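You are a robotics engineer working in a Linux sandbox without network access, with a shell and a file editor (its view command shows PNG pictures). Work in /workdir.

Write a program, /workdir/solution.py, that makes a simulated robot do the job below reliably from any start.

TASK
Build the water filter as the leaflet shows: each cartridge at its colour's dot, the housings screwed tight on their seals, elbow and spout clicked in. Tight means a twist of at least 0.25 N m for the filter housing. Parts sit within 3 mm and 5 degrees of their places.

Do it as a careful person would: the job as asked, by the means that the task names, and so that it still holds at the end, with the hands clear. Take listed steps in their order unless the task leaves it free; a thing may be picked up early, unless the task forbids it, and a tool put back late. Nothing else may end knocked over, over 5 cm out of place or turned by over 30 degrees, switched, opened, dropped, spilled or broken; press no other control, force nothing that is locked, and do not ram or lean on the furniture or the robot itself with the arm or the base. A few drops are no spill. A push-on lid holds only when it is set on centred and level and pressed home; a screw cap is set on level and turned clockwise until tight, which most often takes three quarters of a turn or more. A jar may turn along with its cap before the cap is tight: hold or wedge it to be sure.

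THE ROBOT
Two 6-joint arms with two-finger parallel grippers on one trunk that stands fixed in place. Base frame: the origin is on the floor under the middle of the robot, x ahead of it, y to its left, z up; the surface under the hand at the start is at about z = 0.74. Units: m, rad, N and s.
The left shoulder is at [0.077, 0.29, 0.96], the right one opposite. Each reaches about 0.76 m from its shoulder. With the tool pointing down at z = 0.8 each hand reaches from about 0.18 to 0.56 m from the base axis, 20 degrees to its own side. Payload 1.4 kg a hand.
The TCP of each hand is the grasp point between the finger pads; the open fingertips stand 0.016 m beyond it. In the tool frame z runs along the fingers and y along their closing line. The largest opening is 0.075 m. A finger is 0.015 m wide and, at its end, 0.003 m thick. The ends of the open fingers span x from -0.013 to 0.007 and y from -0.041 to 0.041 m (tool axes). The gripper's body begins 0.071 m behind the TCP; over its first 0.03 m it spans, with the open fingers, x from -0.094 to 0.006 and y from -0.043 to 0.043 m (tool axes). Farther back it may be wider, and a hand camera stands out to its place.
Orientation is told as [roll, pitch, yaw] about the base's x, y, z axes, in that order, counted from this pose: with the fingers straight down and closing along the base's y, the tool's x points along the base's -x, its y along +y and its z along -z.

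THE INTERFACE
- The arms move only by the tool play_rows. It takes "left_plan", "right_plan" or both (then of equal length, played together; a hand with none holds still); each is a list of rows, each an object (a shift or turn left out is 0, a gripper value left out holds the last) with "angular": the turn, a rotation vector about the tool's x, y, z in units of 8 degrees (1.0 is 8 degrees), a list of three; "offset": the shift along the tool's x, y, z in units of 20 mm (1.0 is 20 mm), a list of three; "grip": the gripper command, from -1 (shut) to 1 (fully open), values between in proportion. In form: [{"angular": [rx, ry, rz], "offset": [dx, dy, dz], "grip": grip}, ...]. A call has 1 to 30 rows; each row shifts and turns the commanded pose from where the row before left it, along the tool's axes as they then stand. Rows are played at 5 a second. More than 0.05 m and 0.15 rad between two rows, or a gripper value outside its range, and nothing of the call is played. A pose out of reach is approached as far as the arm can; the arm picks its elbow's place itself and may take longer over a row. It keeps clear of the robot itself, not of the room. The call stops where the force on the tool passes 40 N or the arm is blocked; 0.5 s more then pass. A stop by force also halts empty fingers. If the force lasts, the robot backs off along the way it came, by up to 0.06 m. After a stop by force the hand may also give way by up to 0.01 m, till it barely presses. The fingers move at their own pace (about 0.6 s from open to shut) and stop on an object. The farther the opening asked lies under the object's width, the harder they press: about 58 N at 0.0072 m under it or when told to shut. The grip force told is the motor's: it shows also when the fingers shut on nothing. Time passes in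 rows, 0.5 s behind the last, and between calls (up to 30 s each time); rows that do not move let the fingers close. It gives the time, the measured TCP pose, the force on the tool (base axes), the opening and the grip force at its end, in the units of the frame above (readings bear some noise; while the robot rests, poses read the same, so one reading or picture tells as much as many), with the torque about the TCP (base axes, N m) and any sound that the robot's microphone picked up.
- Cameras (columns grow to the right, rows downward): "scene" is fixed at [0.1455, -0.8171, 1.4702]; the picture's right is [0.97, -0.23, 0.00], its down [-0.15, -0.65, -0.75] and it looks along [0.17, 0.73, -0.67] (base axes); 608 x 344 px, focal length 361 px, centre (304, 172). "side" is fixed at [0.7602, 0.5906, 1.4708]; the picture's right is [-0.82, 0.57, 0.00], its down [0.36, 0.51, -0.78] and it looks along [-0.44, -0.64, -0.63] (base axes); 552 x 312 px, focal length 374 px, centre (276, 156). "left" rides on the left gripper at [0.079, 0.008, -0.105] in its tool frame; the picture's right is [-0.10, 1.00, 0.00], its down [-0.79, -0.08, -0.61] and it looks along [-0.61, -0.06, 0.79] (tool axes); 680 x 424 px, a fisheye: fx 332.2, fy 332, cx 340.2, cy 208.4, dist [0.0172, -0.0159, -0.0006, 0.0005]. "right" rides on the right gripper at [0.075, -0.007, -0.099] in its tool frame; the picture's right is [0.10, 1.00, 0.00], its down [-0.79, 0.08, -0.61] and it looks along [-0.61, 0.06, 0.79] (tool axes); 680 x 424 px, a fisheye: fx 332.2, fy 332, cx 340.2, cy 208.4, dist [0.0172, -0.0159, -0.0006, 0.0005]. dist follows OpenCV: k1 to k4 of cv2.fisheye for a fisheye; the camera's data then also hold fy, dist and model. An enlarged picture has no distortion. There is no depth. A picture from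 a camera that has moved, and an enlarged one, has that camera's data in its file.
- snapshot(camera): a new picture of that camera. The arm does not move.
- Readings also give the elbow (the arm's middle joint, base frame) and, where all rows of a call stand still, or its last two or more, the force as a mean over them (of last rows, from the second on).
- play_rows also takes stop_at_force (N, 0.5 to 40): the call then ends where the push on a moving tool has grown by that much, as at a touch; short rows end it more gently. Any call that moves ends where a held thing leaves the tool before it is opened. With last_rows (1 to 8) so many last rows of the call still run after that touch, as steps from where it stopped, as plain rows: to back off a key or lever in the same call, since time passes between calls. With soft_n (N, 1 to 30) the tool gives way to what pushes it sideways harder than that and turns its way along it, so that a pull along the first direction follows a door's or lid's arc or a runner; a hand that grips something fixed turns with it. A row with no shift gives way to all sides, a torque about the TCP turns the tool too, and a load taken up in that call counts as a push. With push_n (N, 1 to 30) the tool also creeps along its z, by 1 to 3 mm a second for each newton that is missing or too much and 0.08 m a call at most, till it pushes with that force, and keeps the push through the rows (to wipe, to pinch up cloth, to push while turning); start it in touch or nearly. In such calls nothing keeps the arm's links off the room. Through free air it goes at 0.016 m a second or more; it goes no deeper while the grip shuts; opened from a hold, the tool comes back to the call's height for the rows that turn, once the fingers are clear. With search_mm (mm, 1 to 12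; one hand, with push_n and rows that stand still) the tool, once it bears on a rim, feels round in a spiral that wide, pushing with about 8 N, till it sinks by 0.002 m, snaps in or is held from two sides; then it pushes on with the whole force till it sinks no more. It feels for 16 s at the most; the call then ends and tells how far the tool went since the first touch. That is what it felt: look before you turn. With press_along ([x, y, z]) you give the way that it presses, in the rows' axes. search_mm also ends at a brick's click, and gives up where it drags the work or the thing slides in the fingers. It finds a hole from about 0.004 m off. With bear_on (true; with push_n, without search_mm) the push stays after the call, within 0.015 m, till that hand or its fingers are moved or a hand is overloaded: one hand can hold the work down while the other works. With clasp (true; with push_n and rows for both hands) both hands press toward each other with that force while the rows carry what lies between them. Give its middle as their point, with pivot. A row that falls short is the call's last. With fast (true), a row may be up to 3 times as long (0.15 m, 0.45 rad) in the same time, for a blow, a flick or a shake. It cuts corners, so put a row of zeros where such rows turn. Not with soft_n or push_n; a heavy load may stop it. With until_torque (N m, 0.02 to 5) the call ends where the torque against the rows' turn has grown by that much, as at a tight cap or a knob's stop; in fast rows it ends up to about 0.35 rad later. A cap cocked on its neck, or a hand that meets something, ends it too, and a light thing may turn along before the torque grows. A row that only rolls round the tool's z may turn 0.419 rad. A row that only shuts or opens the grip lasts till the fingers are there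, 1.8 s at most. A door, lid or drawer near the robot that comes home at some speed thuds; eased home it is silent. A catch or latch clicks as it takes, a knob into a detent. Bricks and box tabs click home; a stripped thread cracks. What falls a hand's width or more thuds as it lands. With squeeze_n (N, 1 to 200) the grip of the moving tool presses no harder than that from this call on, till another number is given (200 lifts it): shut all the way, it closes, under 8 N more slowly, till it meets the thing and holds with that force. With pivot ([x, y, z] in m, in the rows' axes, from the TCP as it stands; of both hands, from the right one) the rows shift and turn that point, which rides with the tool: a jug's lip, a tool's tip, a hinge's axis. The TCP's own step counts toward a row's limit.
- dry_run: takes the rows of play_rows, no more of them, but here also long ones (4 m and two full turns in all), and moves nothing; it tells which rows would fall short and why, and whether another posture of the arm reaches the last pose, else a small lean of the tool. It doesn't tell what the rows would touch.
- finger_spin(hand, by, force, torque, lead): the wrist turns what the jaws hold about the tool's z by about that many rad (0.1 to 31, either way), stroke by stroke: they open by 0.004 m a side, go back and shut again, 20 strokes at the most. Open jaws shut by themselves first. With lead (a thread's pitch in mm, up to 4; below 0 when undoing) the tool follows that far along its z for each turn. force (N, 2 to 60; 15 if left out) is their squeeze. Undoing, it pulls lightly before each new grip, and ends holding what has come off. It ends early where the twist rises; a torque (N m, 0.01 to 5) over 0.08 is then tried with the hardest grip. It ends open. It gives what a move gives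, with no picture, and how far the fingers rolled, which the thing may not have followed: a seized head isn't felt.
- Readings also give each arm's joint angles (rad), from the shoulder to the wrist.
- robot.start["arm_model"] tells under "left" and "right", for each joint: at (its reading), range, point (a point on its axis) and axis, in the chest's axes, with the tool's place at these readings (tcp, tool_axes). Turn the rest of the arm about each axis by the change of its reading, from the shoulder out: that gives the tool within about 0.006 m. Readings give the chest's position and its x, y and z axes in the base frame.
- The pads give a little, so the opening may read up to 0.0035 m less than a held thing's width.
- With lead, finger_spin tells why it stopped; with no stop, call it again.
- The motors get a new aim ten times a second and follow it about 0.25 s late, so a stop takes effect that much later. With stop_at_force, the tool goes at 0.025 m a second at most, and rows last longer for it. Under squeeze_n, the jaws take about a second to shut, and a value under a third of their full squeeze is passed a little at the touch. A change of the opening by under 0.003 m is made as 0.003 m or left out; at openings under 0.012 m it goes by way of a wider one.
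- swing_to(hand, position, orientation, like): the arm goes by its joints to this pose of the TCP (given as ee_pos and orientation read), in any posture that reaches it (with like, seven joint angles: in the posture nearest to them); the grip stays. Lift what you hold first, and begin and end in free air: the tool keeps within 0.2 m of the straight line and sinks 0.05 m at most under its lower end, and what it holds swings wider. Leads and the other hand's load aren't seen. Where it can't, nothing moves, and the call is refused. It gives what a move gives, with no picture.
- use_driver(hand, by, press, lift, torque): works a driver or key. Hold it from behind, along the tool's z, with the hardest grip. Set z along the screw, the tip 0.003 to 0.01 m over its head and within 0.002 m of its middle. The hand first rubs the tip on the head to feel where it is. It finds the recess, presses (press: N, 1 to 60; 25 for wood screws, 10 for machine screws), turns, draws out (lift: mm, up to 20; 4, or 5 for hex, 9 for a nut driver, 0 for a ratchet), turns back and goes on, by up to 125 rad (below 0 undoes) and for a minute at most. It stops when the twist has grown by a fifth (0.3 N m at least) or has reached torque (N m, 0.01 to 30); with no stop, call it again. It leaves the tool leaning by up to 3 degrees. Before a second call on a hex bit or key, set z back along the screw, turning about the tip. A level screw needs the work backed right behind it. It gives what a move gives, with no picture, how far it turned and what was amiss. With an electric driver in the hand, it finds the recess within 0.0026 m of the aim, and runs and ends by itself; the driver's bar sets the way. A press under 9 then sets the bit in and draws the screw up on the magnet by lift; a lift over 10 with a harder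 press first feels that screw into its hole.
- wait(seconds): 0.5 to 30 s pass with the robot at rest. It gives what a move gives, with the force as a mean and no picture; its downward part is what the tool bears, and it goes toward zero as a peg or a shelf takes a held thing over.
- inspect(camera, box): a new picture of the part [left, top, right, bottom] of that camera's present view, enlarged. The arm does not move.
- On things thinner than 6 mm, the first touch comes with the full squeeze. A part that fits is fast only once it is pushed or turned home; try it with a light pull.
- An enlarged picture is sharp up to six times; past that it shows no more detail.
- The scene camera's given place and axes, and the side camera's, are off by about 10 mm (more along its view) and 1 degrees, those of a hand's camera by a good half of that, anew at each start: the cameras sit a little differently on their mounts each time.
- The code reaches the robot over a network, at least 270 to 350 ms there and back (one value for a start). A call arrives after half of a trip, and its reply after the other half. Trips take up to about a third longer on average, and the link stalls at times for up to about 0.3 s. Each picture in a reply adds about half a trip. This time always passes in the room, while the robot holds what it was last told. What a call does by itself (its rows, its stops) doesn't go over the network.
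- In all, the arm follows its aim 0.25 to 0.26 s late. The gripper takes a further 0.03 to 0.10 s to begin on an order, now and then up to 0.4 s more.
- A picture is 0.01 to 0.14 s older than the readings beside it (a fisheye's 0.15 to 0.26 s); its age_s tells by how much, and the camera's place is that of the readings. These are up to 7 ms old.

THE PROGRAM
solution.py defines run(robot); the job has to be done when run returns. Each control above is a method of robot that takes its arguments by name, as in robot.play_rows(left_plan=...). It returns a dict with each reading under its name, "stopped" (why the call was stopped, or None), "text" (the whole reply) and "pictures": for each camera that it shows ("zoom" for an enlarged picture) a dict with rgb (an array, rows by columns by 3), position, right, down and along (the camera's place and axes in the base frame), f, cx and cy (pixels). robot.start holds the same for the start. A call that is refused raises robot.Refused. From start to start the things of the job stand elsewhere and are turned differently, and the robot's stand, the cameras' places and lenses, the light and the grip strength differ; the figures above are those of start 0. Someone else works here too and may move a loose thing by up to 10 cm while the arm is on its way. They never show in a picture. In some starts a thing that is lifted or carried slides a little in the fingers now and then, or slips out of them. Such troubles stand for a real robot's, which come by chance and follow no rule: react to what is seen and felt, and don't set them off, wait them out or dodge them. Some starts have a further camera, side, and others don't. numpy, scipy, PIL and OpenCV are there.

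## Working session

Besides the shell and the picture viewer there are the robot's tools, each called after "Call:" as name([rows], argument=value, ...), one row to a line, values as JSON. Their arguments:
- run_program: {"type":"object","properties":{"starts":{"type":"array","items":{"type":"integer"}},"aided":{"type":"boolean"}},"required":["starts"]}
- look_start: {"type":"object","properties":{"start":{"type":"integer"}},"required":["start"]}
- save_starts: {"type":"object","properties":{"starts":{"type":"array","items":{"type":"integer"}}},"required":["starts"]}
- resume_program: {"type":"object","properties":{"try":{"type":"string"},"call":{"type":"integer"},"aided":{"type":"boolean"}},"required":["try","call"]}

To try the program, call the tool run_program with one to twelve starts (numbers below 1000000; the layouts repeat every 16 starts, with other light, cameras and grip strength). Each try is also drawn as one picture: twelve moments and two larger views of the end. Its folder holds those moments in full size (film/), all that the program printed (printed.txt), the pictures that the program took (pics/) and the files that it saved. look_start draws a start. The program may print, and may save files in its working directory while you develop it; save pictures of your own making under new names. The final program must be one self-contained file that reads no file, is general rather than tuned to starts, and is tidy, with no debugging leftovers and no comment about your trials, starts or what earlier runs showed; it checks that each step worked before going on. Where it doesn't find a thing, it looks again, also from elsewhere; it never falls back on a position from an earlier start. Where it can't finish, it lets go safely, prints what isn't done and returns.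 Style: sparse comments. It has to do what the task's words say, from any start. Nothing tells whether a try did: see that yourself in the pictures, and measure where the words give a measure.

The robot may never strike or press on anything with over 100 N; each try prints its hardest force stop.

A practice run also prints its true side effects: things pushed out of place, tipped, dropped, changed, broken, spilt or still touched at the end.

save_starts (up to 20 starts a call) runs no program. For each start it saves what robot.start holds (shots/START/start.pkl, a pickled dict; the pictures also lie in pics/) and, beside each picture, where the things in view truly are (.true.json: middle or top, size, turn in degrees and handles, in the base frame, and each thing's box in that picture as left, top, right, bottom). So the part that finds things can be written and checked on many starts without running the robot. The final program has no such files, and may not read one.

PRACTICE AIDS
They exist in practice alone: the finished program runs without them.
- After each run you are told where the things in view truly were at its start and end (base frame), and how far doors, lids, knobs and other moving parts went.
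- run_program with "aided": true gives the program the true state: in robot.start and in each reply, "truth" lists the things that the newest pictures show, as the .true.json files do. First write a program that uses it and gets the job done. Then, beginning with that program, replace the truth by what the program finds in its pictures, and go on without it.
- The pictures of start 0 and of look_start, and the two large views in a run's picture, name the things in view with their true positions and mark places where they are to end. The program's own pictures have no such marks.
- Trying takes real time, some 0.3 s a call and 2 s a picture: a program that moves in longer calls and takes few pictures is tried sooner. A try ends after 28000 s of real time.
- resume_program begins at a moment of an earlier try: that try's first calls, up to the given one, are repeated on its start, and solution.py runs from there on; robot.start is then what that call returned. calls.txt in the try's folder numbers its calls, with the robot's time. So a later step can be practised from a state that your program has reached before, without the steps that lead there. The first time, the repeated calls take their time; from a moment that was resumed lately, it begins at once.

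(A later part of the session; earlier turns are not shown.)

Call:
run_program(starts=[101,102,103,104,105,106,107,108,109,110,111,112])

```text
start 101: the program ran to its end; ended at 2046 s after 975 calls; force stops 0; side effects: none; picture: runs/059_start101/film.png
truly, at the start (base frame, m): water filter base middle [0.578, -0.045, 0.77], turned -105.0 degrees; red seal middle [0.326, 0.014, 0.751], turned -94.0 degrees; white filter cartridge middle [0.344, -0.442, 0.789], turned 53.0 degrees; red seal middle [0.319, -0.075, 0.751], turned -94.0 degrees; black filter cartridge middle [0.347, -0.262, 0.789], turned 109.0 degrees; red seal middle [0.312, -0.165, 0.751], turned -94.0 degrees; green filter cartridge middle [0.424, -0.388, 0.789], turned 95.0 degrees; filter housing middle [0.298, 0.197, 0.769], turned -3.0 degrees; filter housing middle [0.515, 0.329, 0.769], turned -39.0 degrees; filter housing middle [0.444, 0.188, 0.769], turned -140.0 degrees; swan-neck spout middle [0.505, -0.299, 0.747], turned -91.0 degrees; blue inlet elbow middle [0.506, -0.441, 0.748], turned -59.0 degrees; wooden rest middle [0.319, -0.075, 0.744], turned -94.0 degrees
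truly, at the end (base frame, m): water filter base middle [0.578, -0.046, 0.77], turned -105.0 degrees; red seal middle [0.608, 0.041, 0.772], turned -5.0 degrees; white filter cartridge middle [0.61, 0.041, 0.835], turned 47.0 degrees; red seal middle [0.562, -0.136, 0.772], turned 19.0 degrees; black filter cartridge middle [0.586, -0.048, 0.835], turned 146.0 degrees; red seal middle [0.585, -0.049, 0.772], turned 176.0 degrees; green filter cartridge middle [0.562, -0.137, 0.835], turned 31.0 degrees; filter housing middle [0.609, 0.041, 0.832], turned 168.0 degrees; filter housing middle [0.585, -0.048, 0.832], turned 169.0 degrees; filter housing middle [0.562, -0.137, 0.832], turned -92.0 degrees; swan-neck spout middle [0.536, -0.236, 0.865], turned -104.0 degrees; blue inlet elbow middle [0.626, 0.107, 0.794], turned -105.0 degrees
All parts are fitted.

start 102: the program ran to its end; ended at 1548 s after 732 calls; force stops 0; side effects: none; picture: runs/059_start102/film.png
truly, at the start (base frame, m): water filter base middle [0.511, 0.074, 0.77], turned -82.0 degrees; red seal middle [0.383, 0.145, 0.751], turned -100.0 degrees; white filter cartridge middle [0.418, -0.188, 0.789], turned -137.0 degrees; red seal middle [0.368, 0.056, 0.751], turned -100.0 degrees; black filter cartridge middle [0.328, -0.134, 0.789], turned -133.0 degrees; red seal middle [0.353, -0.033, 0.751], turned -100.0 degrees; green filter cartridge middle [0.396, -0.277, 0.789], turned 11.0 degrees; filter housing middle [0.33, 0.276, 0.769], turned -31.0 degrees; filter housing middle [0.528, 0.512, 0.769], turned -101.0 degrees; filter housing middle [0.58, 0.372, 0.769], turned -162.0 degrees; swan-neck spout middle [0.583, -0.199, 0.747], turned -97.0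 degrees; blue inlet elbow middle [0.589, -0.302, 0.748], turned -116.0 degrees; wooden rest middle [0.368, 0.056, 0.744], turned -100.0 degrees
truly, at the end (base frame, m): water filter base middle [0.512, 0.073, 0.77], turned -82.0 degrees; red seal middle [0.507, 0.165, 0.772], turned -41.0 degrees; white filter cartridge middle [0.507, 0.165, 0.835], turned -140.0 degrees; red seal middle [0.52, 0.074, 0.772], turned -30.0 degrees; black filter cartridge middle [0.52, 0.075, 0.835], turned -95.0 degrees; red seal middle [0.533, -0.016, 0.772], turned -115.0 degrees; green filter cartridge middle [0.533, -0.017, 0.835], turned 68.0 degrees; filter housing middle [0.533, -0.017, 0.832], turned -179.0 degrees; filter housing middle [0.519, 0.074, 0.832], turned -160.0 degrees; filter housing middle [0.506, 0.166, 0.832], turned 91.0 degrees; swan-neck spout middle [0.547, -0.118, 0.865], turned -82.0 degrees; blue inlet elbow middle [0.497, 0.233, 0.794], turned -82.0 degrees
All parts are fitted.

start 103: the program ran to its end; ended at 1608 s after 693 calls; force stops 0; side effects: none; picture: runs/059_start103/film.png
truly, at the start (base frame, m): water filter base middle [0.427, -0.038, 0.77], turned -88.0 degrees; red seal middle [0.316, 0.05, 0.751], turned -90.0 degrees; white filter cartridge middle [0.295, -0.341, 0.789], turned -26.0 degrees; red seal middle [0.317, -0.04, 0.751], turned -90.0 degrees; black filter cartridge middle [0.278, -0.258, 0.789], turned -157.0 degrees; red seal middle [0.318, -0.13, 0.751], turned -90.0 degrees; green filter cartridge middle [0.289, -0.489, 0.789], turned 156.0 degrees; filter housing middle [0.285, 0.245, 0.769], turned 138.0 degrees; filter housing middle [0.345, 0.356, 0.769], turned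 2.0 degrees; filter housing middle [0.48, 0.213, 0.769], turned -139.0 degrees; swan-neck spout middle [0.468, -0.314, 0.747], turned -84.0 degrees; blue inlet elbow middle [0.555, -0.424, 0.748], turned -56.0 degrees; wooden rest middle [0.317, -0.04, 0.744], turned -90.0 degrees
truly, at the end (base frame, m): water filter base middle [0.427, -0.038, 0.77], turned -88.0 degrees; red seal middle [0.432, 0.054, 0.772], turned -57.0 degrees; white filter cartridge middle [0.432, 0.054, 0.835], turned 54.0 degrees; red seal middle [0.435, -0.037, 0.772], turned -128.0 degrees; black filter cartridge middle [0.434, -0.038, 0.835], turned -145.0 degrees; red seal middle [0.437, -0.129, 0.772], turned -106.0 degrees; green filter cartridge middle [0.437, -0.129, 0.835], turned 7.0 degrees; filter housing middle [0.435, -0.037, 0.832], turned -52.0 degrees; filter housing middle [0.437, -0.129, 0.832], turned 164.0 degrees; filter housing middle [0.432, 0.055, 0.832], turned 75.0 degrees; swan-neck spout middle [0.441, -0.231, 0.865], turned -88.0 degrees; blue inlet elbow middle [0.43, 0.123, 0.794], turned -87.0 degrees
All parts are fitted.

start 104: the program ran to its end; ended at 1714 s after 771 calls; force stops 0; side effects: none; picture: runs/059_start104/film.png
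truly, at the start (base frame, m): water filter base middle [0.538, 0.059, 0.77], turned -73.0 degrees; red seal middle [0.333, 0.038, 0.751], turned -74.0 degrees; white filter cartridge middle [0.456, -0.365, 0.789], turned -100.0 degrees; red seal middle [0.358, -0.048, 0.751], turned -74.0 degrees; black filter cartridge middle [0.353, -0.226, 0.789], turned 46.0 degrees; red seal middle [0.383, -0.135, 0.751], turned -74.0 degrees; green filter cartridge middle [0.444, -0.514, 0.789], turned -36.0 degrees; filter housing middle [0.321, 0.224, 0.769], turned -16.0 degrees; filter housing middle [0.425, 0.418, 0.769], turned 4.0 degrees; filter housing middle [0.592, 0.315, 0.769], turned 166.0 degrees; swan-neck spout middle [0.67, -0.296, 0.747], turned -75.0 degrees; blue inlet elbow middle [0.518, -0.31, 0.748], turned -101.0 degrees; wooden rest middle [0.358, -0.048, 0.744], turned -74.0 degrees
truly, at the end (base frame, m): water filter base middle [0.537, 0.06, 0.77], turned -73.0 degrees; red seal middle [0.519, 0.15, 0.772], turned -39.0 degrees; white filter cartridge middle [0.518, 0.15, 0.835], turned 16.0 degrees; red seal middle [0.545, 0.062, 0.772], turned 152.0 degrees; black filter cartridge middle [0.545, 0.062, 0.835], turned 131.0 degrees; red seal middle [0.571, -0.025, 0.772], turned -110.0 degrees; green filter cartridge middle [0.572, -0.026, 0.835], turned -12.0 degrees; filter housing middle [0.545, 0.062, 0.832], turned -170.0 degrees; filter housing middle [0.572, -0.026, 0.832], turned 171.0 degrees; filter housing middle [0.518, 0.15, 0.832], turned 90.0 degrees; swan-neck spout middle [0.601, -0.123, 0.865], turned -73.0 degrees; blue inlet elbow middle [0.499, 0.216, 0.794], turned -72.0 degrees
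All parts are fitted.

start 105: the program ran to its end; ended at 1605 s after 680 calls; force stops 0; side effects: none; picture: runs/059_start105/film.png
truly, at the start (base frame, m): water filter base middle [0.459, 0.173, 0.77], turned 76.0 degrees; red seal middle [0.298, 0.161, 0.751], turned -95.0 degrees; white filter cartridge middle [0.339, -0.282, 0.789], turned -66.0 degrees; red seal middle [0.291, 0.071, 0.751], turned -95.0 degrees; black filter cartridge middle [0.322, -0.158, 0.789], turned -53.0 degrees; red seal middle [0.284, -0.018, 0.751], turned -95.0 degrees; green filter cartridge middle [0.421, -0.283, 0.789], turned -155.0 degrees; filter housing middle [0.295, 0.347, 0.769], turned 104.0 degrees; filter housing middle [0.297, 0.518, 0.769], turned -83.0 degrees; filter housing middle [0.483, 0.506, 0.769], turned 47.0 degrees; swan-neck spout middle [0.528, -0.142, 0.747], turned -75.0 degrees; blue inlet elbow middle [0.58, -0.255, 0.748], turned -102.0 degrees; wooden rest middle [0.291, 0.071, 0.744], turned -95.0 degrees
truly, at the end (base frame, m): water filter base middle [0.458, 0.173, 0.77], turned 76.0 degrees; red seal middle [0.473, 0.264, 0.772], turned -26.0 degrees; white filter cartridge middle [0.428, 0.086, 0.835], turned -82.0 degrees; red seal middle [0.429, 0.086, 0.772], turned 173.0 degrees; black filter cartridge middle [0.45, 0.175, 0.835], turned 88.0 degrees; red seal middle [0.451, 0.176, 0.772], turned -166.0 degrees; green filter cartridge middle [0.472, 0.265, 0.835], turned -146.0 degrees; filter housing middle [0.473, 0.264, 0.832], turned -141.0 degrees; filter housing middle [0.428, 0.086, 0.832], turned -141.0 degrees; filter housing middle [0.45, 0.175, 0.832], turned 130.0 degrees; swan-neck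 spout middle [0.497, 0.363, 0.865], turned 76.0 degrees; blue inlet elbow middle [0.412, 0.02, 0.794], turned 76.0 degrees; tall plate hoop middle [0.44, -0.712, 0.798], turned -90.0 degrees; low plate hoop middle [0.44, -0.747, 0.782], turned -90.0 degrees
All parts are fitted.

start 106: the program ran to its end; ended at 1843 s after 865 calls; force stops 0; side effects: none; picture: runs/059_start106/film.png
truly, at the start (base frame, m): water filter base middle [0.6, 0.033, 0.77], turned 104.0 degrees; red seal middle [0.425, 0.133, 0.751], turned -98.0 degrees; white filter cartridge middle [0.36, -0.175, 0.789], turned -40.0 degrees; red seal middle [0.413, 0.044, 0.751], turned -98.0 degrees; black filter cartridge middle [0.434, -0.124, 0.789], turned -94.0 degrees; red seal middle [0.4, -0.045, 0.751], turned -98.0 degrees; green filter cartridge middle [0.375, -0.255, 0.789], turned -136.0 degrees; filter housing middle [0.356, 0.268, 0.769], turned 50.0 degrees; filter housing middle [0.405, 0.452, 0.769], turned -85.0 degrees; filter housing middle [0.535, 0.345, 0.769], turned 101.0 degrees; swan-neck spout middle [0.594, -0.247, 0.747], turned -89.0 degrees; blue inlet elbow middle [0.457, -0.315, 0.748], turned -74.0 degrees; wooden rest middle [0.413, 0.044, 0.744], turned -98.0 degrees
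truly, at the end (base frame, m): water filter base middle [0.598, 0.034, 0.77], turned 103.0 degrees; red seal middle [0.57, 0.121, 0.772], turned -44.0 degrees; white filter cartridge middle [0.612, -0.057, 0.835], turned 34.0 degrees; red seal middle [0.611, -0.057, 0.772], turned -97.0 degrees; black filter cartridge middle [0.591, 0.032, 0.835], turned -21.0 degrees; red seal middle [0.591, 0.032, 0.772], turned -146.0 degrees; green filter cartridge middle [0.57, 0.122, 0.835], turned -61.0 degrees; filter housing middle [0.611, -0.058, 0.832], turned 175.0 degrees; filter housing middle [0.591, 0.032, 0.832], turned 175.0 degrees; filter housing middle [0.57, 0.122, 0.832], turned -164.0 degrees; swan-neck spout middle [0.548, 0.221, 0.865], turned 101.0 degrees; blue inlet elbow middle [0.627, -0.124, 0.794], turned 104.0 degrees
All parts are fitted.

start 107: the program ran to its end; ended at 1739 s after 792 calls; force stops 0; side effects: none; picture: runs/059_start107/film.png
truly, at the start (base frame, m): water filter base middle [0.557, 0.096, 0.77], turned 91.0 degrees; red seal middle [0.265, 0.168, 0.751], turned -63.0 degrees; white filter cartridge middle [0.322, -0.278, 0.789], turned -138.0 degrees; red seal middle [0.306, 0.088, 0.751], turned -63.0 degrees; black filter cartridge middle [0.32, -0.138, 0.789], turned -153.0 degrees; red seal middle [0.347, 0.008, 0.751], turned -63.0 degrees; green filter cartridge middle [0.416, -0.382, 0.789], turned 91.0 degrees; filter housing middle [0.258, 0.289, 0.769], turned -139.0 degrees; filter housing middle [0.44, 0.453, 0.769], turned -37.0 degrees; filter housing middle [0.437, 0.306, 0.769], turned -93.0 degrees; swan-neck spout middle [0.504, -0.178, 0.747], turned -96.0 degrees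; blue inlet elbow middle [0.392, -0.291, 0.748], turned -68.0 degrees; wooden rest middle [0.306, 0.088, 0.744], turned -63.0 degrees
truly, at the end (base frame, m): water filter base middle [0.557, 0.095, 0.77], turned 91.0 degrees; red seal middle [0.547, 0.187, 0.772], turned -21.0 degrees; white filter cartridge middle [0.551, 0.003, 0.835], turned -76.0 degrees; red seal middle [0.549, 0.095, 0.772], turned -28.0 degrees; black filter cartridge middle [0.549, 0.095, 0.835], turned -42.0 degrees; red seal middle [0.55, 0.002, 0.772], turned -173.0 degrees; green filter cartridge middle [0.547, 0.187, 0.835], turned -167.0 degrees; filter housing middle [0.547, 0.187, 0.832], turned -68.0 degrees; filter housing middle [0.55, 0.003, 0.832], turned -103.0 degrees; filter housing middle [0.549, 0.095, 0.832], turned 175.0 degrees; swan-neck spout middle [0.544, 0.289, 0.865], turned 92.0 degrees; blue inlet elbow middle [0.552, -0.065, 0.794], turned 91.0 degrees; tall plate hoop middle [0.39, -0.762, 0.798], turned -90.0 degrees
All parts are fitted.

start 108: the program ran to its end; ended at 1837 s after 867 calls; force stops 0; side effects: none; picture: runs/059_start108/film.png
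truly, at the start (base frame, m): water filter base middle [0.557, -0.085, 0.77], turned 122.0 degrees; red seal middle [0.323, 0.006, 0.751], turned -92.0 degrees; white filter cartridge middle [0.362, -0.434, 0.789], turned 83.0 degrees; red seal middle [0.32, -0.084, 0.751], turned -92.0 degrees; black filter cartridge middle [0.407, -0.348, 0.789], turned -158.0 degrees; red seal middle [0.317, -0.174, 0.751], turned -92.0 degrees; green filter cartridge middle [0.442, -0.523, 0.789], turned 98.0 degrees; filter housing middle [0.328, 0.12, 0.769], turned -38.0 degrees; filter housing middle [0.553, 0.259, 0.769], turned -19.0 degrees; filter housing middle [0.483, 0.152, 0.769], turned 8.0 degrees; swan-neck spout middle [0.593, -0.335, 0.747], turned -91.0 degrees; blue inlet elbow middle [0.667, -0.424, 0.748], turned -78.0 degrees; wooden rest middle [0.32, -0.084, 0.744], turned -92.0 degrees
truly, at the end (base frame, m): water filter base middle [0.557, -0.086, 0.77], turned 122.0 degrees; red seal middle [0.502, -0.012, 0.772], turned 29.0 degrees; white filter cartridge middle [0.599, -0.167, 0.835], turned 55.0 degrees; red seal middle [0.551, -0.09, 0.772], turned 21.0 degrees; black filter cartridge middle [0.55, -0.09, 0.835], turned -36.0 degrees; red seal middle [0.599, -0.168, 0.772], turned 177.0 degrees; green filter cartridge middle [0.502, -0.012, 0.835], turned 79.0 degrees; filter housing middle [0.599, -0.168, 0.832], turned -155.0 degrees; filter housing middle [0.501, -0.012, 0.832], turned 116.0 degrees; filter housing middle [0.55, -0.09, 0.832], turned -167.0 degrees; swan-neck spout middle [0.447, 0.074, 0.865], turned 122.0 degrees; blue inlet elbow middle [0.636, -0.225, 0.794], turned 123.0 degrees
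All parts are fitted.

start 109: the program ran to its end; ended at 1686 s after 768 calls; force stops 0; side effects: none; picture: runs/059_start109/film.png
truly, at the start (base frame, m): water filter base middle [0.478, -0.017, 0.77], turned -108.0 degrees; red seal middle [0.288, 0.068, 0.751], turned -86.0 degrees; white filter cartridge middle [0.313, -0.195, 0.789], turned 117.0 degrees; red seal middle [0.295, -0.022, 0.751], turned -86.0 degrees; black filter cartridge middle [0.263, -0.275, 0.789], turned -1.0 degrees; red seal middle [0.302, -0.112, 0.751], turned -86.0 degrees; green filter cartridge middle [0.435, -0.508, 0.789], turned 172.0 degrees; filter housing middle [0.289, 0.207, 0.769], turned -152.0 degrees; filter housing middle [0.38, 0.387, 0.769], turned 148.0 degrees; filter housing middle [0.583, 0.237, 0.769], turned 169.0 degrees; swan-neck spout middle [0.506, -0.289, 0.747], turned -89.0 degrees; blue inlet elbow middle [0.522, -0.425, 0.748], turned -89.0 degrees; wooden rest middle [0.295, -0.022, 0.744], turned -86.0 degrees
truly, at the end (base frame, m): water filter base middle [0.478, -0.016, 0.77], turned -107.0 degrees; red seal middle [0.513, 0.069, 0.772], turned -45.0 degrees; white filter cartridge middle [0.513, 0.069, 0.835], turned 140.0 degrees; red seal middle [0.458, -0.107, 0.772], turned -7.0 degrees; black filter cartridge middle [0.485, -0.019, 0.835], turned 72.0 degrees; red seal middle [0.485, -0.018, 0.772], turned -130.0 degrees; green filter cartridge middle [0.457, -0.106, 0.835], turned -35.0 degrees; filter housing middle [0.458, -0.107, 0.832], turned -175.0 degrees; filter housing middle [0.485, -0.019, 0.832], turned 155.0 degrees; filter housing middle [0.513, 0.069, 0.832], turned 30.0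 degrees; swan-neck spout middle [0.428, -0.204, 0.865], turned -106.0 degrees; blue inlet elbow middle [0.533, 0.134, 0.794], turned -108.0 degrees
All parts are fitted.

start 110: the program ran to its end; ended at 1695 s after 706 calls; force stops 0; side effects: none; picture: runs/059_start110/film.png
truly, at the start (base frame, m): water filter base middle [0.469, -0.017, 0.77], turned 119.0 degrees; red seal middle [0.25, 0.01, 0.751], turned -92.0 degrees; white filter cartridge middle [0.318, -0.269, 0.789], turned -72.0 degrees; red seal middle [0.246, -0.08, 0.751], turned -92.0 degrees; black filter cartridge middle [0.245, -0.259, 0.789], turned 75.0 degrees; red seal middle [0.243, -0.17, 0.751], turned -92.0 degrees; green filter cartridge middle [0.486, -0.511, 0.789], turned -166.0 degrees; filter housing middle [0.276, 0.254, 0.769], turned 163.0 degrees; filter housing middle [0.411, 0.375, 0.769], turned -164.0 degrees; filter housing middle [0.506, 0.237, 0.769], turned -35.0 degrees; swan-neck spout middle [0.506, -0.319, 0.747], turned -88.0 degrees; blue inlet elbow middle [0.312, -0.363, 0.748], turned -83.0 degrees; wooden rest middle [0.246, -0.08, 0.744], turned -92.0 degrees
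truly, at the end (base frame, m): water filter base middle [0.469, -0.017, 0.77], turned 118.0 degrees; red seal middle [0.506, -0.1, 0.772], turned 14.0 degrees; white filter cartridge middle [0.506, -0.102, 0.835], turned 14.0 degrees; red seal middle [0.419, 0.061, 0.772], turned 39.0 degrees; black filter cartridge middle [0.462, -0.021, 0.835], turned 173.0 degrees; red seal middle [0.462, -0.02, 0.772], turned -107.0 degrees; green filter cartridge middle [0.418, 0.06, 0.835], turned -178.0 degrees; filter housing middle [0.506, -0.101, 0.832], turned 122.0 degrees; filter housing middle [0.418, 0.061, 0.832], turned -139.0 degrees; filter housing middle [0.462, -0.02, 0.832], turned 172.0 degrees; swan-neck spout middle [0.37, 0.15, 0.865], turned 118.0 degrees; blue inlet elbow middle [0.538, -0.161, 0.794], turned 118.0 degrees
All parts are fitted.

start 111: the program ran to its end; ended at 1552 s after 710 calls; force stops 0; side effects: none; picture: runs/059_start111/film.png
truly, at the start (base frame, m): water filter base middle [0.4, -0.083, 0.77], turned -84.0 degrees; red seal middle [0.259, -0.009, 0.751], turned -84.0 degrees; white filter cartridge middle [0.287, -0.365, 0.789], turned 178.0 degrees; red seal middle [0.269, -0.098, 0.751], turned -84.0 degrees; black filter cartridge middle [0.233, -0.334, 0.789], turned -83.0 degrees; red seal middle [0.278, -0.188, 0.751], turned -84.0 degrees; green filter cartridge middle [0.373, -0.548, 0.789], turned 16.0 degrees; filter housing middle [0.265, 0.242, 0.769], turned 25.0 degrees; filter housing middle [0.424, 0.341, 0.769], turned -106.0 degrees; filter housing middle [0.45, 0.195, 0.769], turned 16.0 degrees; swan-neck spout middle [0.561, -0.361, 0.747], turned -93.0 degrees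; blue inlet elbow middle [0.487, -0.46, 0.748], turned -86.0 degrees; wooden rest middle [0.269, -0.098, 0.744], turned -84.0 degrees; leaflet middle [0.67, 0.016, 0.873], turned -88.0 degrees
truly, at the end (base frame, m): water filter base middle [0.4, -0.082, 0.77], turned -84.0 degrees; red seal middle [0.408, -0.081, 0.772], turned 6.0 degrees; white filter cartridge middle [0.398, 0.011, 0.835], turned 83.0 degrees; red seal middle [0.399, 0.011, 0.772], turned 28.0 degrees; black filter cartridge middle [0.408, -0.081, 0.835], turned -68.0 degrees; red seal middle [0.418, -0.172, 0.772], turned -125.0 degrees; green filter cartridge middle [0.418, -0.172, 0.835], turned 81.0 degrees; filter housing middle [0.408, -0.081, 0.832], turned 158.0 degrees; filter housing middle [0.399, 0.011, 0.832], turned 44.0 degrees; filter housing middle [0.418, -0.172, 0.832], turned 169.0 degrees; swan-neck spout middle [0.428, -0.274, 0.865], turned -84.0 degrees; blue inlet elbow middle [0.392, 0.078, 0.794], turned -83.0 degrees
All parts are fitted.

start 112: the program ran to its end; ended at 1608 s after 751 calls; force stops 0; side effects: none; picture: runs/059_start112/film.png
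truly, at the start (base frame, m): water filter base middle [0.56, 0.073, 0.77], turned -94.0 degrees; red seal middle [0.22, 0.035, 0.751], turned -86.0 degrees; white filter cartridge middle [0.27, -0.461, 0.789], turned 1.0 degrees; red seal middle [0.227, -0.054, 0.751], turned -86.0 degrees; black filter cartridge middle [0.313, -0.314, 0.789], turned 12.0 degrees; red seal middle [0.234, -0.144, 0.751], turned -86.0 degrees; green filter cartridge middle [0.337, -0.447, 0.789], turned 48.0 degrees; filter housing middle [0.292, 0.15, 0.769], turned -91.0 degrees; filter housing middle [0.327, 0.36, 0.769], turned 28.0 degrees; filter housing middle [0.426, 0.126, 0.769], turned 106.0 degrees; swan-neck spout middle [0.487, -0.237, 0.747], turned -93.0 degrees; blue inlet elbow middle [0.434, -0.491, 0.748], turned -124.0 degrees; wooden rest middle [0.227, -0.054, 0.744], turned -86.0 degrees
truly, at the end (base frame, m): water filter base middle [0.56, 0.074, 0.77], turned -94.0 degrees; red seal middle [0.575, 0.164, 0.772], turned -21.0 degrees; white filter cartridge middle [0.575, 0.165, 0.835], turned 88.0 degrees; red seal middle [0.568, 0.073, 0.772], turned 165.0 degrees; black filter cartridge middle [0.568, 0.073, 0.835], turned 28.0 degrees; red seal middle [0.56, -0.018, 0.772], turned -156.0 degrees; green filter cartridge middle [0.561, -0.018, 0.835], turned 175.0 degrees; filter housing middle [0.568, 0.073, 0.832], turned 179.0 degrees; filter housing middle [0.561, -0.019, 0.832], turned 167.0 degrees; filter housing middle [0.574, 0.165, 0.832], turned 80.0 degrees; swan-neck spout middle [0.553, -0.12, 0.865], turned -95.0 degrees; blue inlet elbow middle [0.579, 0.233, 0.794], turned -94.0 degrees
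All parts are fitted.
```

```bash
cd /workdir; cmp solution.py tmp/final_v1.py && echo same; wc solution.py; ls runs | tail -20; for d in runs/059_*; do echo $d $(wc -l < $d/calls.txt) $(grep -ci "left the tool\|thud" $d/calls.txt); done
```

```text
same
  2845  17104 135983 solution.py
058_start77
058_start78
058_start79
058_start80
058_start82
058_start83
058_start84
058_start86
059_start101
059_start102
059_start103
059_start104
059_start105
059_start106
059_start107
059_start108
059_start109
059_start110
059_start111
059_start112
runs/059_start101 975 0
runs/059_start102 732 0
runs/059_start103 693 0
runs/059_start104 771 0
runs/059_start105 680 0
runs/059_start106 865 0
runs/059_start107 792 0
runs/059_start108 867 0
runs/059_start109 768 0
runs/059_start110 706 0
runs/059_start111 710 0
runs/059_start112 751 0
```

```bash
cd /workdir; for d in runs/059_*; do echo "== $d"; cat $d/printed.txt | tail -5; done
```

```text
== runs/059_start101
All parts are fitted.
== runs/059_start102
All parts are fitted.
== runs/059_start103
All parts are fitted.
== runs/059_start104
All parts are fitted.
== runs/059_start105
All parts are fitted.
== runs/059_start106
All parts are fitted.
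== runs/059_start107
All parts are fitted.
== runs/059_start108
All parts are fitted.
== runs/059_start109
All parts are fitted.
== runs/059_start110
All parts are fitted.
== runs/059_start111
All parts are fitted.
== runs/059_start112
All parts are fitted.
```

```bash
cd /workdir; ls runs/059_start101 | head; head -5 runs/059_start101/calls.txt | cut -c1-300; tail -3 runs/059_start101/calls.txt | cut -c1-300; for d in runs/059_*; do echo $d; awk '{print $0}' $d/calls.txt | grep -o "play_rows\|swing_to\|snapshot\|inspect\|dry_run\|wait\|finger_spin" | sort | uniq -c | tr '\n' ' '; echo; done
```

```text
calls.txt
film
film.png
pics
printed.txt
solution.py
1 2.4 s play_rows
2 2.8 s snapshot
3 9.0 s play_rows
4 9.4 s snapshot
5 16.1 s play_rows
973 2031.7 s inspect
974 2039.0 s play_rows
975 2045.6 s play_rows
runs/059_start101
    138 inspect     814 play_rows      23 snapshot 
runs/059_start102
    101 inspect     611 play_rows      20 snapshot 
runs/059_start103
    107 inspect     546 play_rows      39 snapshot       1 wait 
runs/059_start104
    107 inspect     641 play_rows      23 snapshot 
runs/059_start105
    106 inspect     546 play_rows      27 snapshot       1 wait 
runs/059_start106
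    120 inspect     722 play_rows      23 snapshot 
runs/059_start107
    112 inspect     649 play_rows      30 snapshot       1 wait 
runs/059_start108
    115 inspect     718 play_rows      33 snapshot       1 wait 
runs/059_start109
    112 inspect     617 play_rows      37 snapshot       2 wait 
runs/059_start110
    113 inspect     572 play_rows      21 snapshot 
runs/059_start111
    113 inspect     577 play_rows      20 snapshot 
runs/059_start112
     97 inspect     631 play_rows      23 snapshot 
```

```bash
cd /workdir; ls runs/059_start101/*.png runs/059_start101/film; ls runs/*.png 2>/dev/null | tail -3
```

```text
runs/059_start101/film.png

runs/059_start101/film:
00_0s.png
01_61s.png
02_113s.png
03_228s.png
04_360s.png
05_493s.png
06_760s.png
07_987s.png
08_1216s.png
09_1496s.png
10_1751s.png
11_2046s.png
```

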